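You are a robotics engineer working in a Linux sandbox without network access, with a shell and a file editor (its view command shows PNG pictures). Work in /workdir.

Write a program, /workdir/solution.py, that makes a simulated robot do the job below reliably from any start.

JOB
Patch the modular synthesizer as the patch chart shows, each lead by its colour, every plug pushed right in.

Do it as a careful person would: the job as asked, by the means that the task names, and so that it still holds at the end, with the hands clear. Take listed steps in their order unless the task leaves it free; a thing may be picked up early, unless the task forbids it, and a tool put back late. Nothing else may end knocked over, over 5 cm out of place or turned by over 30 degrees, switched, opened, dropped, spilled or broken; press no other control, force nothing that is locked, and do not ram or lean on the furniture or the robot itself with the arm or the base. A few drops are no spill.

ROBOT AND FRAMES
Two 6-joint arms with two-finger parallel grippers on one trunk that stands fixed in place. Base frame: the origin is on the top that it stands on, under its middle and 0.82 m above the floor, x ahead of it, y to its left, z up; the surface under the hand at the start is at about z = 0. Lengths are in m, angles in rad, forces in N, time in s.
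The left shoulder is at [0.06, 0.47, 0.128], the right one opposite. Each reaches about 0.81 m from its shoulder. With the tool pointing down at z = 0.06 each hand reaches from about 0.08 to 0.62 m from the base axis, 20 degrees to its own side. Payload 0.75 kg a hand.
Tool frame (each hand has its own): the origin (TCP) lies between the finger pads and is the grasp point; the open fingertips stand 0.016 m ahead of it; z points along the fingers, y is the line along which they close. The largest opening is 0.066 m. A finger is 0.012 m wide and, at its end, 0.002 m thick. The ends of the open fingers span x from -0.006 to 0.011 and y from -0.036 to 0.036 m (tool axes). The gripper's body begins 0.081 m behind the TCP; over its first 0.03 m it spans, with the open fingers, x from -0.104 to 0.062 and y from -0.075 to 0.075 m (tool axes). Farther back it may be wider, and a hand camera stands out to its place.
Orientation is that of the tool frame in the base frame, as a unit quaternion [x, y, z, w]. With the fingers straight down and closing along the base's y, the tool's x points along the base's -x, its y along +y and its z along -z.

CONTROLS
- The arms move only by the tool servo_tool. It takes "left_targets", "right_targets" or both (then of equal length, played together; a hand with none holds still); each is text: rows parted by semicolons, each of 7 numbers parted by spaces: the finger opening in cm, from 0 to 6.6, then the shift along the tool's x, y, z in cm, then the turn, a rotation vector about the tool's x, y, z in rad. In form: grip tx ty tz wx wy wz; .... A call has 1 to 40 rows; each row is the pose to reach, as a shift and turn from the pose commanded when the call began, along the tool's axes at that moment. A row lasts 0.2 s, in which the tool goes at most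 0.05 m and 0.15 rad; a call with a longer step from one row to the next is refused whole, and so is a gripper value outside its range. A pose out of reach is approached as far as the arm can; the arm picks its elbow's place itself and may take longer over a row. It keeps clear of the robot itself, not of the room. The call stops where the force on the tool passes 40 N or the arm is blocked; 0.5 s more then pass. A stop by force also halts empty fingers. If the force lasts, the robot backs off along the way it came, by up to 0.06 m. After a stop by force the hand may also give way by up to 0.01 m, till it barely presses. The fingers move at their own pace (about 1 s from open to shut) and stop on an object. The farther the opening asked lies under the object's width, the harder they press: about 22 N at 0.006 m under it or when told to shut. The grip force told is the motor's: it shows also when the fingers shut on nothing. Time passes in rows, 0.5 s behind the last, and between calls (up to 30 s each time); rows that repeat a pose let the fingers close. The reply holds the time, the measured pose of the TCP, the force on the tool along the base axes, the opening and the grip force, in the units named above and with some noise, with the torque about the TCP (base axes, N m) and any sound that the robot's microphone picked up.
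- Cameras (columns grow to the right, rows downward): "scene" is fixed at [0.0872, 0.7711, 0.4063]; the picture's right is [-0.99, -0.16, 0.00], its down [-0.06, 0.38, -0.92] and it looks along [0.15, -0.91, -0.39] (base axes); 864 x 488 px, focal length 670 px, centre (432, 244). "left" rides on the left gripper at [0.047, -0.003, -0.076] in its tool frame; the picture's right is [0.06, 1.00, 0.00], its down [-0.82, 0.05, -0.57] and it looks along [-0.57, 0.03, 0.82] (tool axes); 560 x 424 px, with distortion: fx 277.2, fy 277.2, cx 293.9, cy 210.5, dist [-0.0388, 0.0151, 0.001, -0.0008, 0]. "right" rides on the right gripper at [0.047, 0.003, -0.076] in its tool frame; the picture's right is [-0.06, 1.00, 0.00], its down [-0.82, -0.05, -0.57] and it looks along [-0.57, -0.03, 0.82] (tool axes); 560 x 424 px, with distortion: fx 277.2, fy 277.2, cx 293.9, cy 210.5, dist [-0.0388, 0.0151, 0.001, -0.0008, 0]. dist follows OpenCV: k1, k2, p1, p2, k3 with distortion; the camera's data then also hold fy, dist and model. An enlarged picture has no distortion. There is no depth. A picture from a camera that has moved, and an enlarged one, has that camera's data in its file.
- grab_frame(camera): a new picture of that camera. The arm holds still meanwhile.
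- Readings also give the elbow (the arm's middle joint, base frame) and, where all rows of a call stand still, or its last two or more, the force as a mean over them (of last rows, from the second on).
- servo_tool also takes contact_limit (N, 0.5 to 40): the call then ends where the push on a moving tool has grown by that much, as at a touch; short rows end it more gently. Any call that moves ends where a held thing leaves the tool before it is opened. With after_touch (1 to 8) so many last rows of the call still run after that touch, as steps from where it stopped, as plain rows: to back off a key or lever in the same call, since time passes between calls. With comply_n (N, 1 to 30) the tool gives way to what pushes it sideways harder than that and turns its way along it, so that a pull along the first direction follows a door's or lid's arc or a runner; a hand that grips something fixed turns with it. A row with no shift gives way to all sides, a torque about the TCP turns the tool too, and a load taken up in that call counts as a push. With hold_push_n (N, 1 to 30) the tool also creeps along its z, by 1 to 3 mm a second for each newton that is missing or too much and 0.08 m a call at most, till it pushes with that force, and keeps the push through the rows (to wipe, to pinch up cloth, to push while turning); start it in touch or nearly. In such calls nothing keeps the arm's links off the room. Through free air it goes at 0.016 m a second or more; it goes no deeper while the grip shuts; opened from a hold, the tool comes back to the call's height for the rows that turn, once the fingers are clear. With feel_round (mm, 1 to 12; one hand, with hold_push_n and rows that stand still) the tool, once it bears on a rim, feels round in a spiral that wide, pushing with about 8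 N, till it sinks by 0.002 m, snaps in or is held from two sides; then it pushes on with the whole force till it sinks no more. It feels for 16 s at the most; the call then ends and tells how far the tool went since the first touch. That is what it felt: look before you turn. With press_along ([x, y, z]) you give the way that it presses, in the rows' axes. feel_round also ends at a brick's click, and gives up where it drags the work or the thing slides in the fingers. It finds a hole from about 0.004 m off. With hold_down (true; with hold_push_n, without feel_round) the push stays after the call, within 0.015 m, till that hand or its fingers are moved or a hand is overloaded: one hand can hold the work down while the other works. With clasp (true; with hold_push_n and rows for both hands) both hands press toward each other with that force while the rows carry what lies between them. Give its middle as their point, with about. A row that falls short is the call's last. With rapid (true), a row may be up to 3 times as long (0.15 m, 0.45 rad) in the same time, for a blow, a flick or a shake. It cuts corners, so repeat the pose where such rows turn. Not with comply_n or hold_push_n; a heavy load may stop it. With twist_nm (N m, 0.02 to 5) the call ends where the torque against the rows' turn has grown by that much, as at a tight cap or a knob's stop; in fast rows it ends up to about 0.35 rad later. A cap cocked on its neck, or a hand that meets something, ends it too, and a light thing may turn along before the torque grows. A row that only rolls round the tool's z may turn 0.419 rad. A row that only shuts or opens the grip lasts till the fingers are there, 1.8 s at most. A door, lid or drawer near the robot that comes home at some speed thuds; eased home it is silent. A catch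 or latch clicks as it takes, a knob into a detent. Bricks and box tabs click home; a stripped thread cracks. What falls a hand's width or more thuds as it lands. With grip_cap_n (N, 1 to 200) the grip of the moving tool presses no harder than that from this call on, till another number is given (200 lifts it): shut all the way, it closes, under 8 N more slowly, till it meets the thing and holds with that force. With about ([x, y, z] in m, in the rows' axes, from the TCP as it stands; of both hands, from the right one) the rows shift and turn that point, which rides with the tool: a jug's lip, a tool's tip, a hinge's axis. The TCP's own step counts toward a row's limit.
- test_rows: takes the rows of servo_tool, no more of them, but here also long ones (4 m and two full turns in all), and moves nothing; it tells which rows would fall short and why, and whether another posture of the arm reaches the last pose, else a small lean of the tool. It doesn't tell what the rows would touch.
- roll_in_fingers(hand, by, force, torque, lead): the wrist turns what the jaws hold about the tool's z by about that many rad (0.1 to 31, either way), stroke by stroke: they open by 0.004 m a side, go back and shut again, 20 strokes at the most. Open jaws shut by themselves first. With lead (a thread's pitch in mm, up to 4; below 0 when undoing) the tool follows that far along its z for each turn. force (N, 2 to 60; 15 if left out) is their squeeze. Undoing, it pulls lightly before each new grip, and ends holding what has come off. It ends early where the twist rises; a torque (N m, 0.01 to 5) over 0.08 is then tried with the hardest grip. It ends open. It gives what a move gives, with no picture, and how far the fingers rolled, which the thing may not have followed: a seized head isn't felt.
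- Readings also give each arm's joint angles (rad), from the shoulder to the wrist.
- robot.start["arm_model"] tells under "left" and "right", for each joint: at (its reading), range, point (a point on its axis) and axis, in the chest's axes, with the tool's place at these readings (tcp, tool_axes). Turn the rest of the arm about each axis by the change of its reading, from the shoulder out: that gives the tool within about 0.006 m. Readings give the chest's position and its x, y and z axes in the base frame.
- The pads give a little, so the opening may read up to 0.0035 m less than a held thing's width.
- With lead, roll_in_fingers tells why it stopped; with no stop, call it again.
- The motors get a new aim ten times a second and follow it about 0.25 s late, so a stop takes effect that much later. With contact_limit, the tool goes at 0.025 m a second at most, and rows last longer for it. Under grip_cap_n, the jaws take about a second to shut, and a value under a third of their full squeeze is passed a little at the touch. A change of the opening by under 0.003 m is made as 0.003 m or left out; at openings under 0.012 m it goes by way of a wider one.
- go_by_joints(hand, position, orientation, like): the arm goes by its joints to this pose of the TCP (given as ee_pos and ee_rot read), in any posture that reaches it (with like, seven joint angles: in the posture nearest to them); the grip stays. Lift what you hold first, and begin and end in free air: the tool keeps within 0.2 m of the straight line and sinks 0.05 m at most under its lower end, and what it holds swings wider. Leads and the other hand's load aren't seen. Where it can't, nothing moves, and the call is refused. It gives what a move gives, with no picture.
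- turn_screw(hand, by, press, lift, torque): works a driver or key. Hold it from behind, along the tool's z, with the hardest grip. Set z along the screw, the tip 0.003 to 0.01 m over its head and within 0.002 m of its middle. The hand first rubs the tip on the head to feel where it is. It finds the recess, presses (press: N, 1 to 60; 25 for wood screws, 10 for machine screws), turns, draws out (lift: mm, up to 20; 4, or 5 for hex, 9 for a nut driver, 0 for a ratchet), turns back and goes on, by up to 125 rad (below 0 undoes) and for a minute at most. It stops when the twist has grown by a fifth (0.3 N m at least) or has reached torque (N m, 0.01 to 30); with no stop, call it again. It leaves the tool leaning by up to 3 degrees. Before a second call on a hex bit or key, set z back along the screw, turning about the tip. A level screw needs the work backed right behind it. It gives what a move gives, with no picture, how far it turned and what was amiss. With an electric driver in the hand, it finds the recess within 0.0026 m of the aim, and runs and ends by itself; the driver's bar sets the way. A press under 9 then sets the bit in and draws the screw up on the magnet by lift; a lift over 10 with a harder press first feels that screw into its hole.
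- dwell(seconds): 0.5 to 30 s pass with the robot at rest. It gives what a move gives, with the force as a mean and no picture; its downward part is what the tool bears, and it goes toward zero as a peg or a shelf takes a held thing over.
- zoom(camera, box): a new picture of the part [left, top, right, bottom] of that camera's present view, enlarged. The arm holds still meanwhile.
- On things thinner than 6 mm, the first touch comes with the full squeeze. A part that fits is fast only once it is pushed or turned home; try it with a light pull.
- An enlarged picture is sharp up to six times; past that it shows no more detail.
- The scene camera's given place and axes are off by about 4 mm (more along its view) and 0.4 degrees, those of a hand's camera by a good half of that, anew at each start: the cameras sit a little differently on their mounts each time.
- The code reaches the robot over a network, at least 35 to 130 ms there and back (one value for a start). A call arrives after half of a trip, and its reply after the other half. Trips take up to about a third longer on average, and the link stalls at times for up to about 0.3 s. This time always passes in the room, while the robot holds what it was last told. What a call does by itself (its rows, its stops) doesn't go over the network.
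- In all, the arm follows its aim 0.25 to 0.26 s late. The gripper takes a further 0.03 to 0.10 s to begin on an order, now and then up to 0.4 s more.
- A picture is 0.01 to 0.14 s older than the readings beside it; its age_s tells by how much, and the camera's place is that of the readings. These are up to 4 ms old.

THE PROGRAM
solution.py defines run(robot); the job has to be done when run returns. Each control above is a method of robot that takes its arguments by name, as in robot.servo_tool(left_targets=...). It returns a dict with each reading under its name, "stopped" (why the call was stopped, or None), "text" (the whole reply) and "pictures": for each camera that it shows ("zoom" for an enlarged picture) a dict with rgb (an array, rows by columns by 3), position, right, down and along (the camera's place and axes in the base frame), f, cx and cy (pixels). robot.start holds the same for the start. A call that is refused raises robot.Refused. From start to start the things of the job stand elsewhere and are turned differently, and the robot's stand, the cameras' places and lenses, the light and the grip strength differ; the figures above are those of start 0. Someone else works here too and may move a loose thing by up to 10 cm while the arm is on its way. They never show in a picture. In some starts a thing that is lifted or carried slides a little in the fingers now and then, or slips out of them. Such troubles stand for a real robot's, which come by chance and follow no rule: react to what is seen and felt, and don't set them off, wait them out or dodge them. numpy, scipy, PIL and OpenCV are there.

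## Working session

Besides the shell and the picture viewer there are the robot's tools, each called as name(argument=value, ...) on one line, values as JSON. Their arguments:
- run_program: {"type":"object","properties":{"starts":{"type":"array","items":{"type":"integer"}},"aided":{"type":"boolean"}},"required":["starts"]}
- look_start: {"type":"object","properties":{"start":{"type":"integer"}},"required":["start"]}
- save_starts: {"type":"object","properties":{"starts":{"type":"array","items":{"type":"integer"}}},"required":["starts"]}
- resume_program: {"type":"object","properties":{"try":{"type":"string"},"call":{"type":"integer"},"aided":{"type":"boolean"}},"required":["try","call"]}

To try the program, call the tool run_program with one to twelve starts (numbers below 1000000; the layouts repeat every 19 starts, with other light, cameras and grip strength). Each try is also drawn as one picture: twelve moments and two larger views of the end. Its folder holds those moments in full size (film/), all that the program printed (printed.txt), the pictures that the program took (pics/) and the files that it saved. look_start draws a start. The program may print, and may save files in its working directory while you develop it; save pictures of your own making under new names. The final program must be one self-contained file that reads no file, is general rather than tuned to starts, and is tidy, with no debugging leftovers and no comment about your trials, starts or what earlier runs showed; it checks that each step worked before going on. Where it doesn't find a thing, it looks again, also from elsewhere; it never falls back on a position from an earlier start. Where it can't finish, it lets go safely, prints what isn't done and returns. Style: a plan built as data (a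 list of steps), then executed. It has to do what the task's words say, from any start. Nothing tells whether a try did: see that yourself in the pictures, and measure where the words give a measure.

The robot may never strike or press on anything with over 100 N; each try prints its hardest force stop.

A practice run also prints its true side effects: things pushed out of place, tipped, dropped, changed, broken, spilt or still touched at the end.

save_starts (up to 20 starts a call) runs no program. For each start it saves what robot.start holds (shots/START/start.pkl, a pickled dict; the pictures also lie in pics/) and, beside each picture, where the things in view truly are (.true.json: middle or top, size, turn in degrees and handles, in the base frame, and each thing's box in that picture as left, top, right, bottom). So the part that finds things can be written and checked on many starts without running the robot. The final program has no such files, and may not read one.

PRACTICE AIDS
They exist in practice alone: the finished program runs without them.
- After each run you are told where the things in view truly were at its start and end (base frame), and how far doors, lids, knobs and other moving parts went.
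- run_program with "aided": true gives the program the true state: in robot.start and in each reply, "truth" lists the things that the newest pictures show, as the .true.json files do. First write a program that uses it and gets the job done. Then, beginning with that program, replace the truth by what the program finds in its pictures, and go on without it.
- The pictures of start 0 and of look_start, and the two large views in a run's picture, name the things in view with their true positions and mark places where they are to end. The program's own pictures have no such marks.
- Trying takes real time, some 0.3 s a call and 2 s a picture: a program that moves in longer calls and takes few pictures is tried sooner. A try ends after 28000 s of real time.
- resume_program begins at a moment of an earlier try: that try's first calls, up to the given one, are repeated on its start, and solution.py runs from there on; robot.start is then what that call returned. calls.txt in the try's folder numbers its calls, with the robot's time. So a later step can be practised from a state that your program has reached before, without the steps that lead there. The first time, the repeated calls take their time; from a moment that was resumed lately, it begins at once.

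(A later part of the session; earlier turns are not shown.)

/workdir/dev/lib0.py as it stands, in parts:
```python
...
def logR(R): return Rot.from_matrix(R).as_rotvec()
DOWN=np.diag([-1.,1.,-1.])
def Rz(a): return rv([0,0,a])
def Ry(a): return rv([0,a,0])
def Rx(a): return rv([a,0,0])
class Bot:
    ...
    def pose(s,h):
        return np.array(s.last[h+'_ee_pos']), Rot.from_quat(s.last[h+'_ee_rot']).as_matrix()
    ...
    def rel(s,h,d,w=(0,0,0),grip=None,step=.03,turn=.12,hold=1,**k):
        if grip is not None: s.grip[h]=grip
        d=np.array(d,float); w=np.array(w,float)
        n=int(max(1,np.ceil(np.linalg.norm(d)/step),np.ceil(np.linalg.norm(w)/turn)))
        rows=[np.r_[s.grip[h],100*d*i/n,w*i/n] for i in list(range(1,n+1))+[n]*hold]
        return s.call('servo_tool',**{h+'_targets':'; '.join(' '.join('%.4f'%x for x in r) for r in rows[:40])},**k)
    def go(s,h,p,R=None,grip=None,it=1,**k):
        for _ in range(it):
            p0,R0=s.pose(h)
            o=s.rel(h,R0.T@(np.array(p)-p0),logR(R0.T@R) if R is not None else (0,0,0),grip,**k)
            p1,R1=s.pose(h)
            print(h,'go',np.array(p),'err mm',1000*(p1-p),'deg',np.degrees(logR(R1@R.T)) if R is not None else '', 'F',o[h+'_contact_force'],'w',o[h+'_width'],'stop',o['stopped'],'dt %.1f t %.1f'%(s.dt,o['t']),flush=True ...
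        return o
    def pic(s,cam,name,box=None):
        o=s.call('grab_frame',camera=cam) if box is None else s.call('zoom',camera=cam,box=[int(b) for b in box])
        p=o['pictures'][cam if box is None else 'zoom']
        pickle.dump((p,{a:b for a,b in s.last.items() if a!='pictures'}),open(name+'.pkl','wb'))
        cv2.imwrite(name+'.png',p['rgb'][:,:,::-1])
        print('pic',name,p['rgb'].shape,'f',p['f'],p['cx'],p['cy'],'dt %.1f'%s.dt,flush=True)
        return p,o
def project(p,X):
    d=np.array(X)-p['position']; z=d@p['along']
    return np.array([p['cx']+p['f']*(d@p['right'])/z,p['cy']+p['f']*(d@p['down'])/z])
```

run_program(starts=[0], aided=true)

```text
start 0: the program ran to its end; ended at 12 s after 14 calls; force stops 0; side effects: none; picture: runs/003_start0/film.png
truly, at the start (base frame, m): red patch lead middle [0.176, 0.257, 0.01]; red plug middle [0.161, 0.162, 0.013], turned 98.0 degrees; red plug middle [0.205, 0.165, 0.013], turned 59.0 degrees; yellow patch lead middle [0.219, -0.338, 0.01]; yellow plug middle [0.19, -0.246, 0.013], turned 110.0 degrees; blue patch lead middle [0.268, 0.264, 0.01]; blue plug middle [0.253, 0.168, 0.013], turned 153.0 degrees; blue plug middle [0.297, 0.172, 0.013], turned 52.0 degrees; green patch lead middle [0.311, -0.332, 0.01]; green plug middle [0.282, -0.24, 0.013], turned 100.0 degrees; green plug middle [0.326, -0.236, 0.013], turned 106.0 degrees; purple patch lead middle [0.36, 0.27, 0.01]; purple plug middle [0.345, 0.175, 0.013], turned 101.0 degrees; purple plug middle [0.388, 0.178, 0.013], turned 143.0 degrees; orange patch lead middle [0.402, -0.325, 0.01]; orange plug middle [0.374, -0.233, 0.013], turned 110.0 degrees
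truly, at the end (base frame, m): red patch lead middle [0.176, 0.257, 0.01]; red plug middle [0.161, 0.162, 0.013], turned 97.0 degrees; red plug middle [0.205, 0.165, 0.013], turned 58.0 degrees; yellow patch lead middle [0.219, -0.338, 0.01]; yellow plug middle [0.19, -0.246, 0.013], turned 112.0 degrees; yellow plug middle [0.234, -0.243, 0.013], turned 133.0 degrees; blue patch lead middle [0.268, 0.264, 0.01]; blue plug middle [0.253, 0.168, 0.013], turned 153.0 degrees; blue plug middle [0.297, 0.172, 0.013], turned 51.0 degrees; green patch lead middle [0.311, -0.332, 0.01]; green plug middle [0.282, -0.24, 0.013], turned 100.0 degrees; green plug middle [0.326, -0.236, 0.013], turned 105.0 degrees; purple patch lead middle [0.36, 0.27, 0.01]; purple plug middle [0.345, 0.175, 0.013], turned 102.0 degrees; purple plug middle [0.388, 0.178, 0.013], turned 142.0 degrees; orange patch lead middle [0.402, -0.325, 0.01]
0.02]
right_width: 0.066
right_grasp_force: 0.0
right_joint angles: [0.634, -0.394, 0.0, 1.895, 0.003, 1.641, 0.628]
right_elbow: [0.011, -0.5059, 0.428]
right joints allow a turn about the tool's z of: [2.443, -3.665]
chest position: [-0.0, 0.0001, 0.128]
chest axes: [[1.0, 0.0, 0.0], [0.0, 1.0, 0.0], [0.0, 0.0, 1.0]]
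dict_keys(['stopped', 'text', 't', 'left_ee_pos', 'left_ee_rot', 'left_contact_force', 'left_moment', 'left_width', 'left_grasp_force', 'left_joint angles', 'left_elbow', 'right_ee_pos', 'right_ee_rot', 'right_contact_force', 'right_moment', 'right_width', 'right_grasp_force', 'right_joint angles', 'right_elbow', "right joints allow a turn about the tool's z of", 'chest position', 'chest axes', 'truth', 'pictures']) dict_keys([])
left go [0.27 0.   0.2 ] err mm [-0.7 11.4 12.3] deg [-0.7747 -3.6501  0.2076] F [-1.6, 1.2, -0.5] w 0.066 stop None dt 0.6 t 3.8
left go [0.27 0.   0.2 ] err mm [-1.5 10.8  5.7] deg [-0.0513 -2.5942  0.2509] F [1.6, -2.3, 2.2] w 0.066 stop None dt 0.3 t 4.6
left go [0.27 0.   0.2 ] err mm [-1.8 10.   5.7] deg [-0.3025 -1.9831  0.1997] F [-5.4, 5.7, -2.4] w 0.066 stop None dt 0.4 t 5.5
pic over (424, 560, 3) f 277.2 293.9 210.5 dt 0.7
taken
dict_keys(['stopped', 'text', 'taken', 'truth', 'pictures'])
[]
pic over_z (420, 560, 3) f 377.8 270.7 295.6 dt 0.6
1.36 times; it has an f, cx and cy of its own
{'position': array([0.2624, 0.0076, 0.2951]), 'right': array([-0.0593,  0.998 ,  0.0229]), 'down': array([0.9909, 0.0561, 0.1229]), 'along': array([ 0.1214,  0.0299, -0.9921]), 'f': 377.8, 'cx': 270.7, 'cy': 295.6, 'age_s': 0.016}
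pic over_z2 (420, 560, 3) f 1914.0 306.7 769.1 dt 0.6
{'position': array([0.2624, 0.0076, 0.2951]), 'right': array([-0.0593,  0.998 ,  0.0228]), 'down': array([0.9909, 0.056 , 0.1229]), 'along': array([ 0.1214,  0.0299, -0.9921]), 'f': 1914.0, 'cx': 306.7, 'cy': 769.1, 'age_s': 0.026}
left go [0.205 0.165 0.06 ] err mm [ 0.9  0.6 -5.3] deg [ 1.0389  0.4418 -0.1898] F [2.7, -5.6, 0.1] w 0.066 stop None dt 1.4 t 9.7
left go [0.205 0.165 0.06 ] err mm [ 0.5  0.6 -0.2] deg [-0.0725 -0.2457 -0.1115] F [3.4, -5.8, 0.3] w 0.066 stop None dt 0.4 t 10.7
left go [0.205 0.165 0.06 ] err mm [-0.7  0.1 -0.6] deg [-0.0725 -0.2458  0.4581] F [1.1, -2.7, -1.9] w 0.066 stop None dt 0.5 t 11.7
pic plug (424, 560, 3) f 277.2 293.9 210.5 dt 0.6
[292.333  140.8258]
pic plug_z (420, 560, 3) f 820.4 285.3 421.4 dt 0.4
pic sc (488, 864, 3) f 670.4 432.0 244.0 dt 0.8
pic sc_z (488, 864, 3) f 2895.1 505.4 -138.2 dt 0.8
```

```bash
cd /workdir; ls runs/003_start0 runs/003_start0/*/ | head -60; head -c 2500 runs/003_start0/printed.txt; cat runs/003_start0/calls.txt | cut -c1-200 | head -5
cat > dev/mont.py <<'EOF'
import sys, cv2, numpy as np
def mont(files,cols,out,w=560,h=424,gamma=1.0):
    ims=[]
    for f in files:
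        im=cv2.imread(f) if isinstance(f,str) else f
        s=min(w/im.shape[1],h/im.shape[0]); im=cv2.resize(im,None,fx=s,fy=s,interpolation=cv2.INTER_AREA if s<1 else cv2.INTER_CUBIC)
        c=np.zeros((h,w,3),np.uint8); c[:im.shape[0],:im.shape[1]]=im[:h,:w]
        if gamma!=1: c=(255*(c/255.)**gamma).astype(np.uint8)
        if isinstance(f,str): cv2.putText(c,f.split('/')[-1][:-4],(4,14),0,.5,(255,255,255),1)
        ims.append(c)
    while len(ims)%cols: ims.append(np.zeros((h,w,3),np.uint8))
    cv2.imwrite(out,np.vstack([np.hstack(ims[i:i+cols]) for i in range(0,len(ims),cols)]))
if __name__=='__main__':
    a=sys.argv[1:]; cols=int(a[0]); w=int(a[1])
    mont(a[2:],cols,'/workdir/tmp/m.png',w,int(w*424/560),0.8)
EOF
cd runs/003_start0; python3 ../../dev/mont.py 3 560 over.png over_z.png over_z2.png plug.png plug_z.png sc_z.png
```

```text
runs/003_start0:
calls.txt
film
film.png
over.pkl
over.png
over_z.pkl
over_z.png
over_z2.pkl
over_z2.png
pics
plug.pkl
plug.png
plug_z.pkl
plug_z.png
printed.txt
sc.pkl
sc.png
sc_z.pkl
sc_z.png
solution.py

runs/003_start0/film/:
00_0s.png
01_0s.png
02_5s.png
03_5s.png
04_5s.png
05_11s.png
06_11s.png
07_12s.png
08_12s.png
09_12s.png
10_12s.png
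11_12s.png

runs/003_start0/pics/:
000_left.json
000_left.png
000_right.json
000_right.png
000_scene.json
000_scene.png
006_left.json
006_left.png
007_zoom.json
007_zoom.png
008_zoom.json
008_zoom.png
013_left.json
013_left.png
014_zoom.json
014_zoom.png
015_scene.json
015_scene.png
016_zoom.json
016_zoom.png
/workdir/runs/003_start0 ['.link', 'solution.py', 'printed.txt', 'pics'] ['Refused', '_answer', '_n', 'start']
[{'name': 'red patch lead', 'centre': [0.176, 0.257, 0.01], 'corners': [[0.158, 0.315, 0.01], [0.159, 0.183, 0.013], [0.203, 0.186, 0.013], [0.189, 0.314, 0.01]], 'top_z': 0.013}, {'name': 'red plug', 'centre': [0.161, 0.162, 0.013], 'size': [0.01, 0.01, 0.047], 'yaw': 98.0, 'tilt': 90, 'foot_top_z': [0.008, 0.018]}]
right go [ 0.25 -0.33  0.25] err mm [ 2.3  2.  -1. ] deg [0.1146 0.     0.3438] F [3.1, 3.6, 2.4] w 0.066 stop None dt 0.8 t 2.2
t: 2.2
left_ee_pos: [0.2645, 0.1189, 0.2892]
left_ee_rot: [0.001, 1.0, 0.004, -0.003]
left_contact_force: [-2.2, 2.4, -3.0]
left_moment: [-0.14, -0.06, -0.04]
left_width: 0.066
left_grasp_force: 0.2
left_joint angles: [1.044, 0.204, 0.0, 1.098, 0.0, 1.85, 1.042]
left_elbow: [0.1198, 0.367, 0.4099]
right_ee_pos: [0.2523, -0.328, 0.249]
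right_ee_rot: [-0.003, 1.0, 0.001, 0.0]
right_contact_force: [3.1, 3.6, 2.4]
right_moment: [0.06, -0.16, -0.02]
right_width: 0.066
right_grasp_force: 0.0
right_joint angles: [0.634, -0.394, 0.0, 1.895, 0.003, 1.641, 0.628]
right_elbow: [0.011, -0.5059, 0.428]
right joints allow a turn about the tool's z of: [2.443, -3.665]
chest position: [-0.0, 0.0001, 0.128]
chest axes: [[1.0, 0.0, 0.0], [0.0, 1.0, 0.0], [0.0, 0.0, 1.0]]
dict_keys(['stopped', 'text', 't', 'left_ee_pos', 'left_ee_rot', 'left_contact_force', 'left_moment', 'left_width', 'left_grasp_force', 'left_joint angles', 'left_elbow', 'right_ee_pos', 'right_ee_rot', 'right_contact_force', 'right_moment', 'right_width', 'right_grasp_force', 'right_joint angles', 'right_elbow', "right joints allow a turn about the tool's z of", 'chest position', 'chest axes', 'truth', 'pictures']) dict_keys([])
left go [0.27 0.   0.2 ] err mm [-0.7 11.4 12.3] deg [-0.7747 -3.6501  0.2076] F [-1.6, 1.2, -0.5] w 0.066 stop None dt 0.6 t 3.8
left go [0.27 0.   0.2 ] err mm [-1.5 10.8  5.7] deg [-0.0513 -2.5942  0.2509] F [1.6, -2.3, 2.2] w 0.066 stop None dt 0.3 t 4.6
left go [0.27 0.   0.2 ] err mm [-1.8 10.   5.7] deg [-0.3025 -1.9831  0.1997] F [-5.4, 5.7, -2.4] w 0.066 stop None dt 0.4 t 5.5
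pic over (424, 560, 3) f 277.2 293.9 210.5 dt 0.7
taken
dict_keys(['stopped', 'text', 'taken', 'truth', 'pictures'])
[]
pic over_z (420, 560, 3) f 377.8 270.7 295.6 dt 0.6
1.36 times; it has an f, cx and cy of its own
{'position': array([0.2624, 0.0076, 0.2951]), 'right': array([-0.0593,  0.998 ,  0.0229]), 'down': array([0.9909, 0.0561, 0.1229]), 'alo1 2.2 s servo_tool
2 3.8 s servo_tool
3 4.6 s servo_tool
4 5.5 s servo_tool
5 5.6 s grab_frame
```

View /workdir/tmp/m.png

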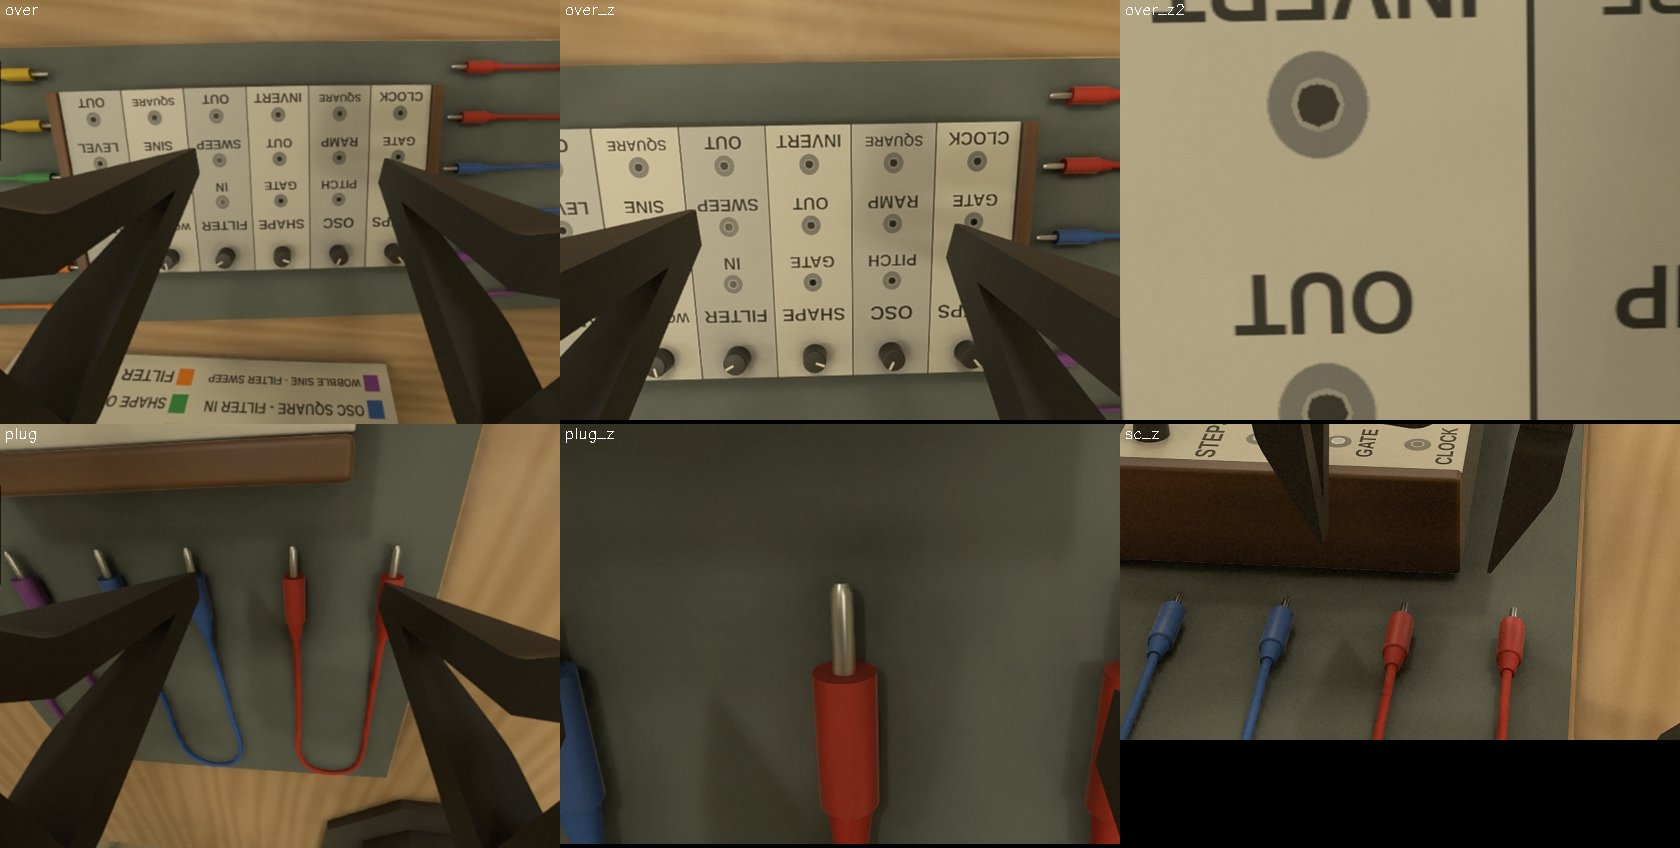

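```bash
cd /workdir; cat > dev/lib1.py <<'EOF'
def rays(p,uv):
    uv=np.asarray(uv,float).reshape(-1,2)
    if 'dist' in p:
        K=np.array([[p['f'],0,p['cx']],[0,p['fy'],p['cy']],[0,0,1]])
        n=cv2.undistortPoints((uv+0.5)[:,None],K,np.array(p['dist']))[:,0]
    else: n=(uv+0.5-[p['cx'],p['cy']])/p['f']
    return n[:,:1]*p['right']+n[:,1:]*p['down']+p['along']
def onz(p,uv,z):
    d=rays(p,uv); return p['position']+d*((z-p['position'][2])/d[:,2:])
def redbody(p,near,z=.013):
    a=p['rgb'].astype(float)+1
    m=((a[...,0]/a[...,1]>2.6)&(a[...,0]>60)).astype(np.uint8)
    dist=np.linalg.norm(p['position']-near); k=int(.008*p['f']/dist)|1
    m=cv2.morphologyEx(m,cv2.MORPH_OPEN,cv2.getStructuringElement(cv2.MORPH_ELLIPSE,(k,k)))
    n,l=cv2.connectedComponents(m); best=None
    for i in range(1,n):
        v,u=np.nonzero(l==i); X=onz(p,np.c_[u,v],z); c=X.mean(0)
        w,V=np.linalg.eigh(np.cov(X[:,:2].T))
        if best is None or np.linalg.norm(c-near)<np.linalg.norm(best[0]-near): best=(c,V[:,1],np.sqrt(12*w))
    return best
EOF
cat > dev/e2.py <<'EOF'
def run(robot):
    b=Bot(robot)
    o=b.go('right',[0.25,-0.33,0.25],DOWN)
    R=Rz(np.radians(94))@DOWN
    c=np.array([0.205,0.170,0.013])
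    b.go('left',[*c[:2],0.12],R,grip=3.0)
    b.go('left',[*c[:2],0.06],R,it=2)
    p,o=b.pic('left','a'); c,ax,sz=redbody(p,c); print(c,ax,sz)
    b.go('left',[*c[:2],0.04],R,it=2)
    p,o=b.pic('left','b'); c,ax,sz=redbody(p,c); print(c,ax,sz)
    o=b.go('left',[*c[:2],0.010],R,contact_limit=3); print(o['text'][:200])
    p,o=b.pic('left','c')
    sc=robot.start['pictures']['scene']
    def side(n,w=100):
        u=project(sc,b.pose('left')[0]); b.pic('scene',n,[u[0]-w,u[1]-w*.56,u[0]+w,u[1]+w*.56])
    side('c_s')
    o=b.rel('left',[0,0,-.001],hold=2); print(b.pose('left')[0])
    o=b.rel('left',[0,0,0],grip=0); print(o['text'])
    p,o=b.pic('left','d')
    b.go('left',[*c[:2],0.10],R)
    p,o=b.pic('left','e'); side('e_s',200); print([t for t in o['truth'] if 'red' in t['name']])
    b.go('left',[*c[:2],0.16],R@Ry(np.radians(45)))
    p,o=b.pic('left','f'); b.pic('scene','f_s')
    b.go('left',[.3,.085,0.14],R)
    b.pic('scene','g_s')
EOF
cat dev/lib0.py dev/lib1.py dev/e2.py > solution.py
```

```text
(no output)
```

run_program(starts=[0], aided=true)

```text
start 0: the program ran to its end; ended at 21 s after 22 calls; force stops 0; side effects: sy red b is still touched; picture: runs/004_start0/film.png
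truly, at the start (base frame, m): red patch lead middle [0.176, 0.257, 0.01]; red plug middle [0.161, 0.162, 0.013], turned 98.0 degrees; red plug middle [0.205, 0.165, 0.013], turned 59.0 degrees; yellow patch lead middle [0.219, -0.338, 0.01]; yellow plug middle [0.19, -0.246, 0.013], turned 110.0 degrees; blue patch lead middle [0.268, 0.264, 0.01]; blue plug middle [0.253, 0.168, 0.013], turned 153.0 degrees; blue plug middle [0.297, 0.172, 0.013], turned 52.0 degrees; green patch lead middle [0.311, -0.332, 0.01]; green plug middle [0.282, -0.24, 0.013], turned 100.0 degrees; green plug middle [0.326, -0.236, 0.013], turned 106.0 degrees; purple patch lead middle [0.36, 0.27, 0.01]; purple plug middle [0.345, 0.175, 0.013], turned 101.0 degrees; purple plug middle [0.388, 0.178, 0.013], turned 143.0 degrees; orange patch lead middle [0.402, -0.325, 0.01]; orange plug middle [0.374, -0.233, 0.013], turned 110.0 degrees
truly, at the end (base frame, m): red patch lead middle [0.281, 0.167, 0.056]; red plug middle [0.163, 0.154, 0.013], turned 111.0 degrees; red plug middle [0.301, 0.069, 0.127], turned -82.0 degrees; yellow patch lead middle [0.219, -0.338, 0.01]; yellow plug middle [0.19, -0.246, 0.013], turned 124.0 degrees; yellow plug middle [0.234, -0.243, 0.013], turned 140.0 degrees; blue patch lead middle [0.268, 0.264, 0.01]; blue plug middle [0.253, 0.168, 0.013], turned 158.0 degrees; blue plug middle [0.297, 0.172, 0.013], turned 44.0 degrees; green patch lead middle [0.311, -0.332, 0.01]; green plug middle [0.282, -0.24, 0.013], turned 113.0 degrees; green plug middle [0.326, -0.236, 0.013], turned 117.0 degrees; purple patch lead middle [0.36, 0.27, 0.01]; purple plug middle [0.345, 0.175, 0.013], turned 86.0 degrees; purple plug middle [0.388, 0.178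, 0.013], turned 136.0 degrees; orange patch lead middle [0.402, -0.325, 0.01]
ft hand): the force on the tool changed by as much as was asked; the commanded pose now lies on the row's line, as far along as the tool got dt 0.6 t 11.9
t: 11.9
left_ee_pos: [0.2032, 0.1834, 0.0277]
left_ee_rot: [0.731, -0.683, 0.003, 0.001]
left_contact_force: [-1.0, 1.6, 5.3]
left_moment: [-0.11, 0.1, -0.03]
left_width: 0.0302
left_grasp_force: 0.4

pic c (424, 560, 3) f 277.2 293.9 210.5 dt 0.7
pic c_s (488, 864, 3) f 2896.1 514.1 -231.2 dt 0.6
[0.2032 0.1834 0.0279]
t: 14.6
left_ee_pos: [0.2024, 0.1848, 0.0282]
left_ee_rot: [0.731, -0.682, -0.002, 0.0]
left_contact_force: [-2.2, 3.0, 0.5]
left_mean force: [-1.34, 1.98, -0.22]
left_moment: [-0.13, -0.07, 0.02]
left_width: 0.0089
left_grasp_force: 21.5
left_joint angles: [1.107, 0.101, 0.0, 2.168, 0.002, 0.876, 2.745]
left_elbow: [0.1, 0.39, 0.4211]
right_ee_pos: [0.2515, -0.3288, 0.2481]
right_ee_rot: [0.002, 1.0, 0.001, -0.003]
right_contact_force: [-0.6, 0.4, 0.5]
right_mean force: [-0.07, 0.72, 0.05]
right_moment: [-0.02, 0.01, -0.01]
right_width: 0.066
right_grasp_force: 0.0
right_joint angles: [0.632, -0.396, 0.0, 1.901, 0.005, 1.642, 0.637]
right_elbow: [0.011, -0.5059, 0.4281]
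left joints allow a turn about the tool's z of: [5.76, -0.175]
chest position: [-0.0, 0.0001, 0.128]
chest axes: [[1.0, 0.0, 0.0], [0.0, 1.0, 0.0], [0.0, 0.0, 1.0]]
pic d (424, 560, 3) f 277.2 293.9 210.5 dt 0.5
left go [0.2054 0.1833 0.1   ] err mm [-0.6815  1.8469 -7.9   ] deg [ 0.8762  0.4358 -0.1115] F [-0.1, -0.9, -3.8] w 0.0089 stop None dt 1.4 t 16.1
pic e (424, 560, 3) f 277.2 293.9 210.5 dt 0.6
pic e_s (488, 864, 3) f 1448.0 477.4 123.0 dt 0.6
[{'name': 'red patch lead', 'centre': [0.188, 0.255, 0.033], 'corners': [[0.158, 0.183, 0.013], [0.206, 0.187, 0.078], [0.209, 0.308, 0.026], [0.181, 0.308, 0.011]], 'top_z': 0.078}, {'name': 'red plug', 'centre': [0.158, 0.162, 0.013], 'size': [0.01, 0.01, 0.047], 'yaw': -179.0, 'tilt': 90, 'foot_top_z': [0.006, 0.02]}, {'name': 'red plug', 'centre': [0.205, 0.166, 0.077], 'size': [0.01, 0.01, 0.047], 'yaw': -66.0, 'tilt': 88, 'foot_top_z': [0.072, 0.083]}]
left go [0.2054 0.1833 0.16  ] err mm [ 0.2185 -2.7531  6.4   ] deg [-1.047  -0.2754 -0.1296] F [3.4, -3.9, 1.3] w 0.0089 stop None dt 2.6 t 18.6
pic f (424, 560, 3) f 277.2 293.9 210.5 dt 0.7
pic f_s (488, 864, 3) f 670.4 432.0 244.0 dt 0.7
left go [0.3   0.085 0.14 ] err mm [1.3 3.2 2.8] deg [-0.3239 -0.0113  0.4581] F [-3.4, 6.4, -2.2] w 0.0089 stop None dt 2.5 t 21.1
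pic g_s (488, 864, 3) f 670.4 432.0 244.0 dt 0.7
```

```bash
cd /workdir/runs/004_start0; head -14 printed.txt | cut -c1-220;  python3 ../../dev/mont.py 3 560 b.png c.png c_s.png d.png e.png e_s.png f.png f_s.png g_s.png
```

```text
right go [ 0.25 -0.33  0.25] err mm [ 2.5  2.4 -1.1] deg [ 0.1146  0.1146 -0.3438] F [3.1, 3.6, 2.4] w 0.066 stop None dt 0.9 t 2.2
left go [0.205 0.17  0.12 ] err mm [ 1.6  0.3 -3.8] deg [ 0.6362  0.3464 -0.1115] F [2.3, -4.8, -0.9] w 0.03 stop None dt 1.4 t 5.8
left go [0.205 0.17  0.06 ] err mm [ 0.2 -2.6 10. ] deg [-1.1894 -0.7713  0.2962] F [0.7, -1.4, 3.5] w 0.03 stop None dt 0.6 t 7.0
left go [0.205 0.17  0.06 ] err mm [-1.  -0.7 -0.3] deg [-0.0782 -0.0838 -0.1898] F [-0.2, -1.5, 2.1] w 0.03 stop None dt 0.3 t 8.1
pic a (424, 560, 3) f 277.2 293.9 210.5 dt 0.5
[0.2015 0.1841 0.013 ] [-0.1713  0.9852] [0.009  0.0264]
left go [0.2015 0.1841 0.04  ] err mm [ 0.2145  0.0196 -0.2   ] deg [ 0.      0.     -0.1898] F [0.4, -1.7, 2.9] w 0.03 stop None dt 0.3 t 9.2
left go [0.2015 0.1841 0.04  ] err mm [ 0.1145  0.4196 -0.7   ] deg [0.     0.     0.2122] F [-0.4, 1.5, 1.8] w 0.03 stop None dt 0.3 t 10.2
pic b (424, 560, 3) f 277.2 293.9 210.5 dt 0.4
[0.2054 0.1833 0.013 ] [-0.174   0.9847] [0.0091 0.0268]
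left go [0.2054 0.1833 0.01  ] err mm [-2.1815  0.1469 17.7   ] deg [-0.3181 -0.1732 -0.1115] F [-1.0, 1.6, 5.3] w 0.0302 stop stopped in row 1 (left hand): the force on the tool changed by as much as was asked; the comm
t: 11.9
left_ee_pos: [0.2032, 0.1834, 0.0277]
left_ee_rot: [0.731, -0.683, 0.003, 0.001]
```

View /workdir/tmp/m.png

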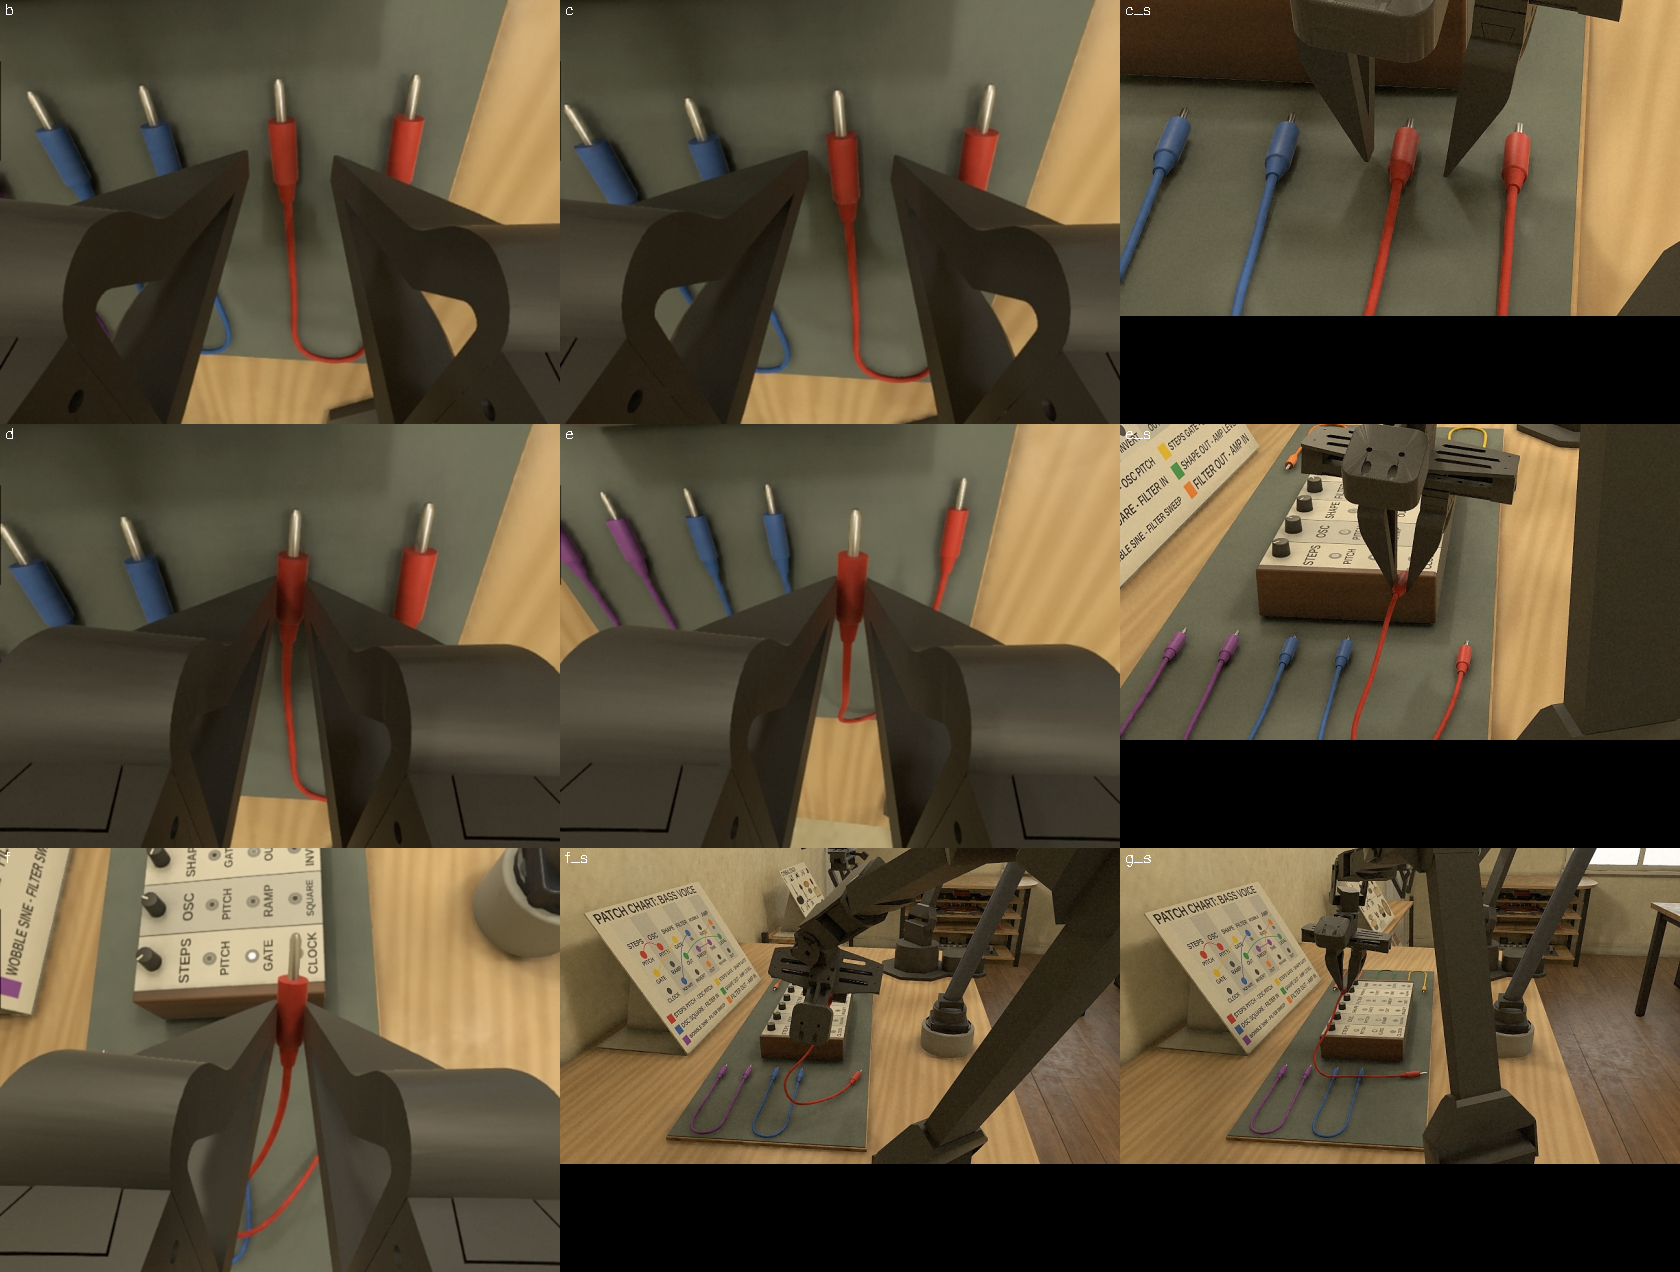

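```bash
cd /workdir; cat > dev/kin.py <<'EOF'
class Arm:
    """Kinematics of one arm from the model given at the start (six moving joints)."""
    def __init__(s, start, h):
        m=start['arm_model'][h]; k=[i for i in range(7) if np.linalg.norm(m['axis'][i])>.5]
        C=np.array(start['chest axes']).T; c=np.array(start['chest position'])
        s.k=k; s.at=np.array(m['at'])[k]; s.lim=np.array(m['range'])[k]
        s.P=np.array(m['point'])[k]@C.T+c; s.A=np.array(m['axis'])[k]@C.T; s.A/=np.linalg.norm(s.A,axis=1)[:,None]
        s.p0=C@m['tcp']+c; s.R0=Rot.from_matrix(C@np.array(m['tool_axes']).T).as_matrix()
    def fk(s,q,jac=False):
        R=np.eye(3); t=np.zeros(3); ax=[]; pt=[]
        for a,p,d in zip(s.A,s.P,q-s.at):
            ax.append(R@a); pt.append(R@p+t)
            Q=cv2.Rodrigues(a*d)[0]; t=t+R@(p-Q@p); R=R@Q
        p=R@s.p0+t; R=R@s.R0
        if not jac: return p,R
        ax=np.array(ax); pt=np.array(pt)
        return p,R,np.vstack([np.cross(ax,p-pt).T,ax.T]),pt
    def ik(s,p,R,q):
        q=np.array(q,float)
        for _ in range(60):
            a,B,J,_=s.fk(q,True); e=np.r_[p-a,logR(R@B.T)]
            W=np.array([1,1,1,.2,.2,.2]); J=J*W[:,None]; e=e*W
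            if np.linalg.norm(e)<1e-4: return q,True
            d=np.linalg.solve(J.T@J+1e-4*np.eye(6),J.T@e); q=np.clip(q+d/max(1,np.abs(d).max()/.4),*s.lim.T)
        return q,False
EOF
cat > dev/e3.py <<'EOF'
def run(robot):
    b=Bot(robot); rng=np.random.default_rng(1)
    pl=[t['centre'] for t in robot.start['truth'] if t['name']=='blue plug' or t['name']=='green plug']
    c=np.mean(pl,0); c[2]=.05; print(c)
    for h,sg in(('left',1),('right',-1)):
        other='right' if h=='left' else 'left'
        b.go(other,[0.3,-sg*.4,.25],DOWN)
        arm=Arm(robot.start,h)
        for i in range(36):
            q=np.array(b.last[h+'_joint angles'])[arm.k]
            while 1:
                yaw=rng.uniform(-1.2,1.7)*sg; R=Rz(yaw)@DOWN@Ry(rng.uniform(-.55,.6))@Rx(rng.uniform(-.3,.3))
                look=R@np.array([-.3,0,.95]); aim=c+[rng.uniform(-.02,.02),rng.uniform(-.08,.08),0]
                cam=aim-look*rng.uniform(.16,.3); p=cam-R@[.047,0,-.076]
                q1,ok=arm.ik(p,R,q)
                if ok and p[2]>.11 and p[0]<.38 and p[0]>.15 and q1[2]>.4 and q1[4]>.3 and abs(q1[5])<2.8 and abs(q1[3])<1.5: break
            b.go(h,p,R)
            b.pic(h,f'{h}{i:02d}')
        b.go(h,[.3,sg*.2,.25],DOWN)
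EOF
cat dev/lib0.py dev/lib1.py dev/kin.py dev/e3.py > solution.py
```

```text
(no output)
```

run_program(starts=[0,10], aided=true)

```text
start 0: the program ran to its end; ended at 218 s after 148 calls; force stops 0; side effects: none; picture: runs/005_start0/film.png
truly, at the start (base frame, m): red patch lead middle [0.176, 0.257, 0.01]; red plug middle [0.161, 0.162, 0.013], turned 98.0 degrees; red plug middle [0.205, 0.165, 0.013], turned 59.0 degrees; yellow patch lead middle [0.219, -0.338, 0.01]; yellow plug middle [0.19, -0.246, 0.013], turned 110.0 degrees; blue patch lead middle [0.268, 0.264, 0.01]; blue plug middle [0.253, 0.168, 0.013], turned 153.0 degrees; blue plug middle [0.297, 0.172, 0.013], turned 52.0 degrees; green patch lead middle [0.311, -0.332, 0.01]; green plug middle [0.282, -0.24, 0.013], turned 100.0 degrees; green plug middle [0.326, -0.236, 0.013], turned 106.0 degrees; purple patch lead middle [0.36, 0.27, 0.01]; purple plug middle [0.345, 0.175, 0.013], turned 101.0 degrees; purple plug middle [0.388, 0.178, 0.013], turned 143.0 degrees; orange patch lead middle [0.402, -0.325, 0.01]; orange plug middle [0.374, -0.233, 0.013], turned 110.0 degrees
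truly, at the end (base frame, m): red patch lead middle [0.176, 0.257, 0.01]; red plug middle [0.161, 0.162, 0.013], turned 98.0 degrees; red plug middle [0.205, 0.165, 0.013], turned 59.0 degrees; yellow patch lead middle [0.219, -0.338, 0.01]; yellow plug middle [0.19, -0.246, 0.013], turned 110.0 degrees; yellow plug middle [0.234, -0.243, 0.013], turned 134.0 degrees; blue patch lead middle [0.268, 0.264, 0.01]; blue plug middle [0.253, 0.168, 0.013], turned 153.0 degrees; blue plug middle [0.297, 0.172, 0.013], turned 52.0 degrees; green patch lead middle [0.311, -0.332, 0.01]; green plug middle [0.282, -0.24, 0.013], turned 100.0 degrees; green plug middle [0.326, -0.236, 0.013], turned 106.0 degrees; purple patch lead middle [0.36, 0.27, 0.01]; purple plug middle [0.345, 0.175, 0.013], turned 101.0 degrees; purple plug middle [0.388, 0.178, 0.013], turned 143.0 degrees; orange patch lead middle [0.402, -0.325, 0.01]
-0.838   1.087 ] F [-3.6, -8.0, -3.0] w 0.066 stop None dt 1.4 t 180.2
pic right24 (424, 560, 3) f 277.2 293.9 210.5 dt 0.8
right go [ 0.273  -0.0055  0.2288] err mm [1.1554 0.7995 0.493 ] deg [ 0.112   0.0757 -0.6987] F [-4.1, -9.9, -4.7] w 0.066 stop None dt 0.9 t 182.8
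pic right25 (424, 560, 3) f 277.2 293.9 210.5 dt 0.6
right go [0.309  0.0019 0.1243] err mm [ -0.0847  -0.6799 -18.2588] deg [-1.6497  1.3071  0.5094] F [4.7, 7.5, -0.3] w 0.066 stop None dt 0.8 t 184.9
pic right26 (424, 560, 3) f 277.2 293.9 210.5 dt 0.6
right go [ 0.3295 -0.0146  0.2357] err mm [-2.7427 -3.7276 16.5982] deg [ 1.5924 -1.1745 -0.8023] F [-8.4, -8.4, -5.5] w 0.066 stop None dt 0.7 t 187.1
pic right27 (424, 560, 3) f 277.2 293.9 210.5 dt 0.6
right go [ 0.2298 -0.0961  0.2246] err mm [ 1.991   1.5348 -8.7046] deg [-1.1239  0.5127  0.1594] F [2.7, 6.0, 2.4] w 0.066 stop None dt 1.2 t 190.8
pic right28 (424, 560, 3) f 277.2 293.9 210.5 dt 0.7
right go [ 0.277  -0.0219  0.1805] err mm [-2.7363 -4.0219 10.8501] deg [ 1.1076 -0.5026  0.6873] F [-3.8, -5.6, -2.7] w 0.066 stop None dt 0.9 t 193.5
pic right29 (424, 560, 3) f 277.2 293.9 210.5 dt 0.5
right go [ 0.2757 -0.0057  0.1205] err mm [ 2.7356  2.8883 -0.3819] deg [ 0.4295  0.213  -0.0008] F [-3.4, -11.3, -2.2] w 0.066 stop None dt 1.1 t 196.0
pic right30 (424, 560, 3) f 277.2 293.9 210.5 dt 0.6
right go [ 0.3064 -0.0529  0.1581] err mm [ -0.9468   1.6045 -13.7101] deg [-1.8712  0.7906  0.3761] F [7.0, 8.2, 0.8] w 0.066 stop None dt 1.0 t 199.1
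pic right31 (424, 560, 3) f 277.2 293.9 210.5 dt 0.6
right go [ 0.297  -0.0883  0.2346] err mm [ 0.5583 -1.7975 -0.7143] deg [ 0.0865  0.1444 -1.0377] F [-0.8, -2.3, -4.1] w 0.066 stop None dt 1.4 t 203.5
pic right32 (424, 560, 3) f 277.2 293.9 210.5 dt 1.1
right go [ 0.2639 -0.0197  0.2432] err mm [-3.4344 -2.0761  7.953 ] deg [ 0.4412 -0.6715 -0.0101] F [0.6, -0.3, -0.3] w 0.066 stop None dt 0.7 t 205.7
pic right33 (424, 560, 3) f 277.2 293.9 210.5 dt 0.6
right go [ 0.2902 -0.1254  0.156 ] err mm [ 1.3164  2.3562 -3.7786] deg [0.3577 0.4843 0.8293] F [4.8, 5.1, -0.1] w 0.066 stop None dt 1.6 t 210.4
pic right34 (424, 560, 3) f 277.2 293.9 210.5 dt 0.5
right go [ 0.23   -0.1567  0.1958] err mm [ 0.3177 -0.0723  3.0438] deg [-0.1275 -0.4156 -0.6   ] F [3.4, 4.8, 3.0] w 0.066 stop None dt 1.6 t 215.2
pic right35 (424, 560, 3) f 277.2 293.9 210.5 dt 0.6
right go [ 0.3  -0.2   0.25] err mm [-3.  -2.5  5.1] deg [ 1.1459 -0.6875  0.4583] F [-3.1, -4.1, -3.6] w 0.066 stop None dt 1.0 t 218.1

start 10: the program ran to its end; ended at 213 s after 148 calls; force stops 0; side effects: none; picture: runs/005_start10/film.png
truly, at the start (base frame, m): red patch lead middle [0.2, 0.235, 0.01]; red plug middle [0.182, 0.14, 0.013], turned 98.0 degrees; red plug middle [0.226, 0.142, 0.013], turned 58.0 degrees; yellow patch lead middle [0.224, -0.362, 0.01]; yellow plug middle [0.198, -0.269, 0.013], turned 109.0 degrees; yellow plug middle [0.242, -0.267, 0.013], turned 132.0 degrees; blue patch lead middle [0.292, 0.238, 0.01]; blue plug middle [0.274, 0.143, 0.013], turned 152.0 degrees; blue plug middle [0.317, 0.145, 0.013], turned 48.0 degrees; green patch lead middle [0.315, -0.358, 0.01]; green plug middle [0.29, -0.265, 0.013], turned 97.0 degrees; green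 plug middle [0.334, -0.263, 0.013], turned 103.0 degrees; purple patch lead middle [0.384, 0.242, 0.01]; purple plug middle [0.365, 0.147, 0.013], turned 100.0 degrees; purple plug middle [0.409, 0.149, 0.013], turned 141.0 degrees; orange patch lead middle [0.407, -0.354, 0.01]
truly, at the end (base frame, m): red patch lead middle [0.2, 0.235, 0.01]; red plug middle [0.182, 0.14, 0.013], turned 98.0 degrees; red plug middle [0.226, 0.142, 0.013], turned 58.0 degrees; yellow patch lead middle [0.224, -0.362, 0.01]; yellow plug middle [0.198, -0.269, 0.013], turned 109.0 degrees; yellow plug middle [0.242, -0.267, 0.013], turned 132.0 degrees; blue patch lead middle [0.292, 0.238, 0.01]; blue plug middle [0.274, 0.143, 0.013], turned 152.0 degrees; blue plug middle [0.317, 0.145, 0.013], turned 48.0 degrees; green patch lead middle [0.315, -0.358, 0.01]; green plug middle [0.29, -0.265, 0.013], turned 97.0 degrees; green plug middle [0.334, -0.263, 0.013], turned 103.0 degrees; purple patch lead middle [0.384, 0.242, 0.01]; purple plug middle [0.365, 0.147, 0.013], turned 100.0 degrees; purple plug middle [0.409, 0.149, 0.013], turned 141.0 degrees; orange patch lead middle [0.407, -0.354, 0.01]
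993  0.2482] F [-6.8, -9.2, -3.2] w 0.066 stop None dt 0.8 t 176.6
pic right24 (424, 560, 3) f 277.2 293.9 210.5 dt 0.6
right go [ 0.281  -0.1039  0.2044] err mm [  2.8967   2.9534 -10.8234] deg [-1.2552  1.1389 -0.6768] F [4.0, 7.5, 1.8] w 0.066 stop None dt 0.6 t 178.4
pic right25 (424, 560, 3) f 277.2 293.9 210.5 dt 0.7
right go [ 0.2754 -0.0242  0.2338] err mm [-3.3742 -6.6857 10.7423] deg [ 0.6832 -1.1203  0.7618] F [-3.8, -6.6, -2.8] w 0.066 stop None dt 0.8 t 180.6
pic right26 (424, 560, 3) f 277.2 293.9 210.5 dt 0.5
right go [ 0.3599 -0.0533  0.1984] err mm [-0.3102  3.3502  2.6414] deg [ 0.5075 -0.0172 -0.101 ] F [-6.1, -5.4, -2.9] w 0.066 stop None dt 0.8 t 183.2
pic right27 (424, 560, 3) f 277.2 293.9 210.5 dt 0.6
right go [ 0.3275 -0.0904  0.1443] err mm [  2.9462   0.2837 -11.7695] deg [-1.0103  1.4033 -0.4229] F [6.0, 6.8, 0.9] w 0.066 stop None dt 0.7 t 185.3
pic right28 (424, 560, 3) f 277.2 293.9 210.5 dt 0.5
right go [ 0.3423 -0.1094  0.1672] err mm [-3.208  -1.5984 12.1374] deg [ 1.2297 -0.8491 -0.063 ] F [-5.7, -7.6, -3.1] w 0.066 stop None dt 1.2 t 188.9
pic right29 (424, 560, 3) f 277.2 293.9 210.5 dt 0.7
right go [ 0.3416 -0.118   0.1518] err mm [  0.7145   2.6514 -12.8519] deg [-1.1828  0.6822  0.7452] F [6.8, 6.6, 0.1] w 0.066 stop None dt 1.9 t 194.7
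pic right30 (424, 560, 3) f 277.2 293.9 210.5 dt 0.6
right go [ 0.343  -0.0718  0.1626] err mm [-0.2529 -5.1804 13.4505] deg [ 0.9345 -1.1088 -0.8676] F [-8.9, -7.6, -3.3] w 0.066 stop None dt 1.5 t 198.5
pic right31 (424, 560, 3) f 277.2 293.9 210.5 dt 0.7
right go [ 0.2417 -0.0593  0.1807] err mm [  0.4866   3.4047 -10.9372] deg [-1.0989  0.3286  0.4391] F [3.1, 7.8, 0.8] w 0.066 stop None dt 0.9 t 200.9
pic right32 (424, 560, 3) f 277.2 293.9 210.5 dt 0.9
right go [ 0.3523 -0.0744  0.1557] err mm [-0.8187 -1.3921 14.7377] deg [ 1.6617 -0.8162  0.6188] F [0.9, 0.4, 2.7] w 0.066 stop None dt 1.7 t 205.1
pic right33 (424, 560, 3) f 277.2 293.9 210.5 dt 0.6
right go [ 0.2846 -0.0253  0.2111] err mm [ 1.3831 -0.5966 -4.0949] deg [-0.4682  0.7959 -1.2773] F [-3.7, -6.9, -3.8] w 0.066 stop None dt 1.3 t 208.7
pic right34 (424, 560, 3) f 277.2 293.9 210.5 dt 0.7
right go [ 0.312  -0.1003  0.169 ] err mm [1.1024 5.1959 2.9075] deg [ 0.8009 -0.6071  0.4997] F [0.7, 0.9, 2.3] w 0.066 stop None dt 0.8 t 210.9
pic right35 (424, 560, 3) f 277.2 293.9 210.5 dt 0.5
right go [ 0.3  -0.2   0.25] err mm [ 0.2  1.6 -7.1] deg [-0.9167  0.9167  0.4583] F [4.3, 5.0, 3.0] w 0.066 stop None dt 0.7 t 212.7
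```

```bash
cd /workdir; cat > dev/an1.py <<'EOF'
exec(open('/workdir/dev/lib0.py').read()); exec(open('/workdir/dev/lib1.py').read()); exec(open('/workdir/dev/kin.py').read())
import sys; sys.path.insert(0,'/workdir/dev'); from mont import mont
def proj(p,X,pos=None,Rc=None):
    Rc=np.array([p['right'],p['down'],p['along']]).T if Rc is None else Rc
    pos=p['position'] if pos is None else pos
    d=(X-pos)@Rc; n=d[...,:2]/np.maximum(d[...,2:],1e-4)
    if 'dist' in p:
        k1,k2,p1,p2,k3=p['dist']; x,y=n[...,0],n[...,1]; r=np.minimum(x*x+y*y,3); g=1+r*(k1+r*(k2+r*k3))
        n=np.stack([x*g+2*p1*x*y+p2*(r+2*x*x),y*g+p1*(r+2*y*y)+2*p2*x*y],-1)
    return n*p['f']+[p['cx']-.5,p['cy']-.5]
def ortho(p,o,ex,ey,w,h,res,**k):
    u,v=np.meshgrid(np.arange(w)-(w-1)/2,np.arange(h)-(h-1)/2)
    uv=proj(p,o+res*(u[...,None]*ex+v[...,None]*ey),**k).astype(np.float32)
    return cv2.remap(p['rgb'],uv[...,0],uv[...,1],cv2.INTER_LINEAR)
if __name__=='__main__':
    c=np.array([0.275,-0.036,.05]); a=np.radians(4.1); ex=Rz(a)@[0,-1,0]; ey=Rz(a)@[-1,0,0]
    ims=[]
    for n in ['left%02d'%i for i in range(0,6)]+['right%02d'%i for i in range(0,6)]:
        p,s=pickle.load(open(f'runs/005_start0/{n}.pkl','rb'))
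        ims.append(ortho(p,c,ex,ey,500,260,.0008)[:,:,::-1].copy())
    mont(ims,3,'tmp/m.png',500,260)
EOF
python3 dev/an1.py
```

```text
(no output)
```

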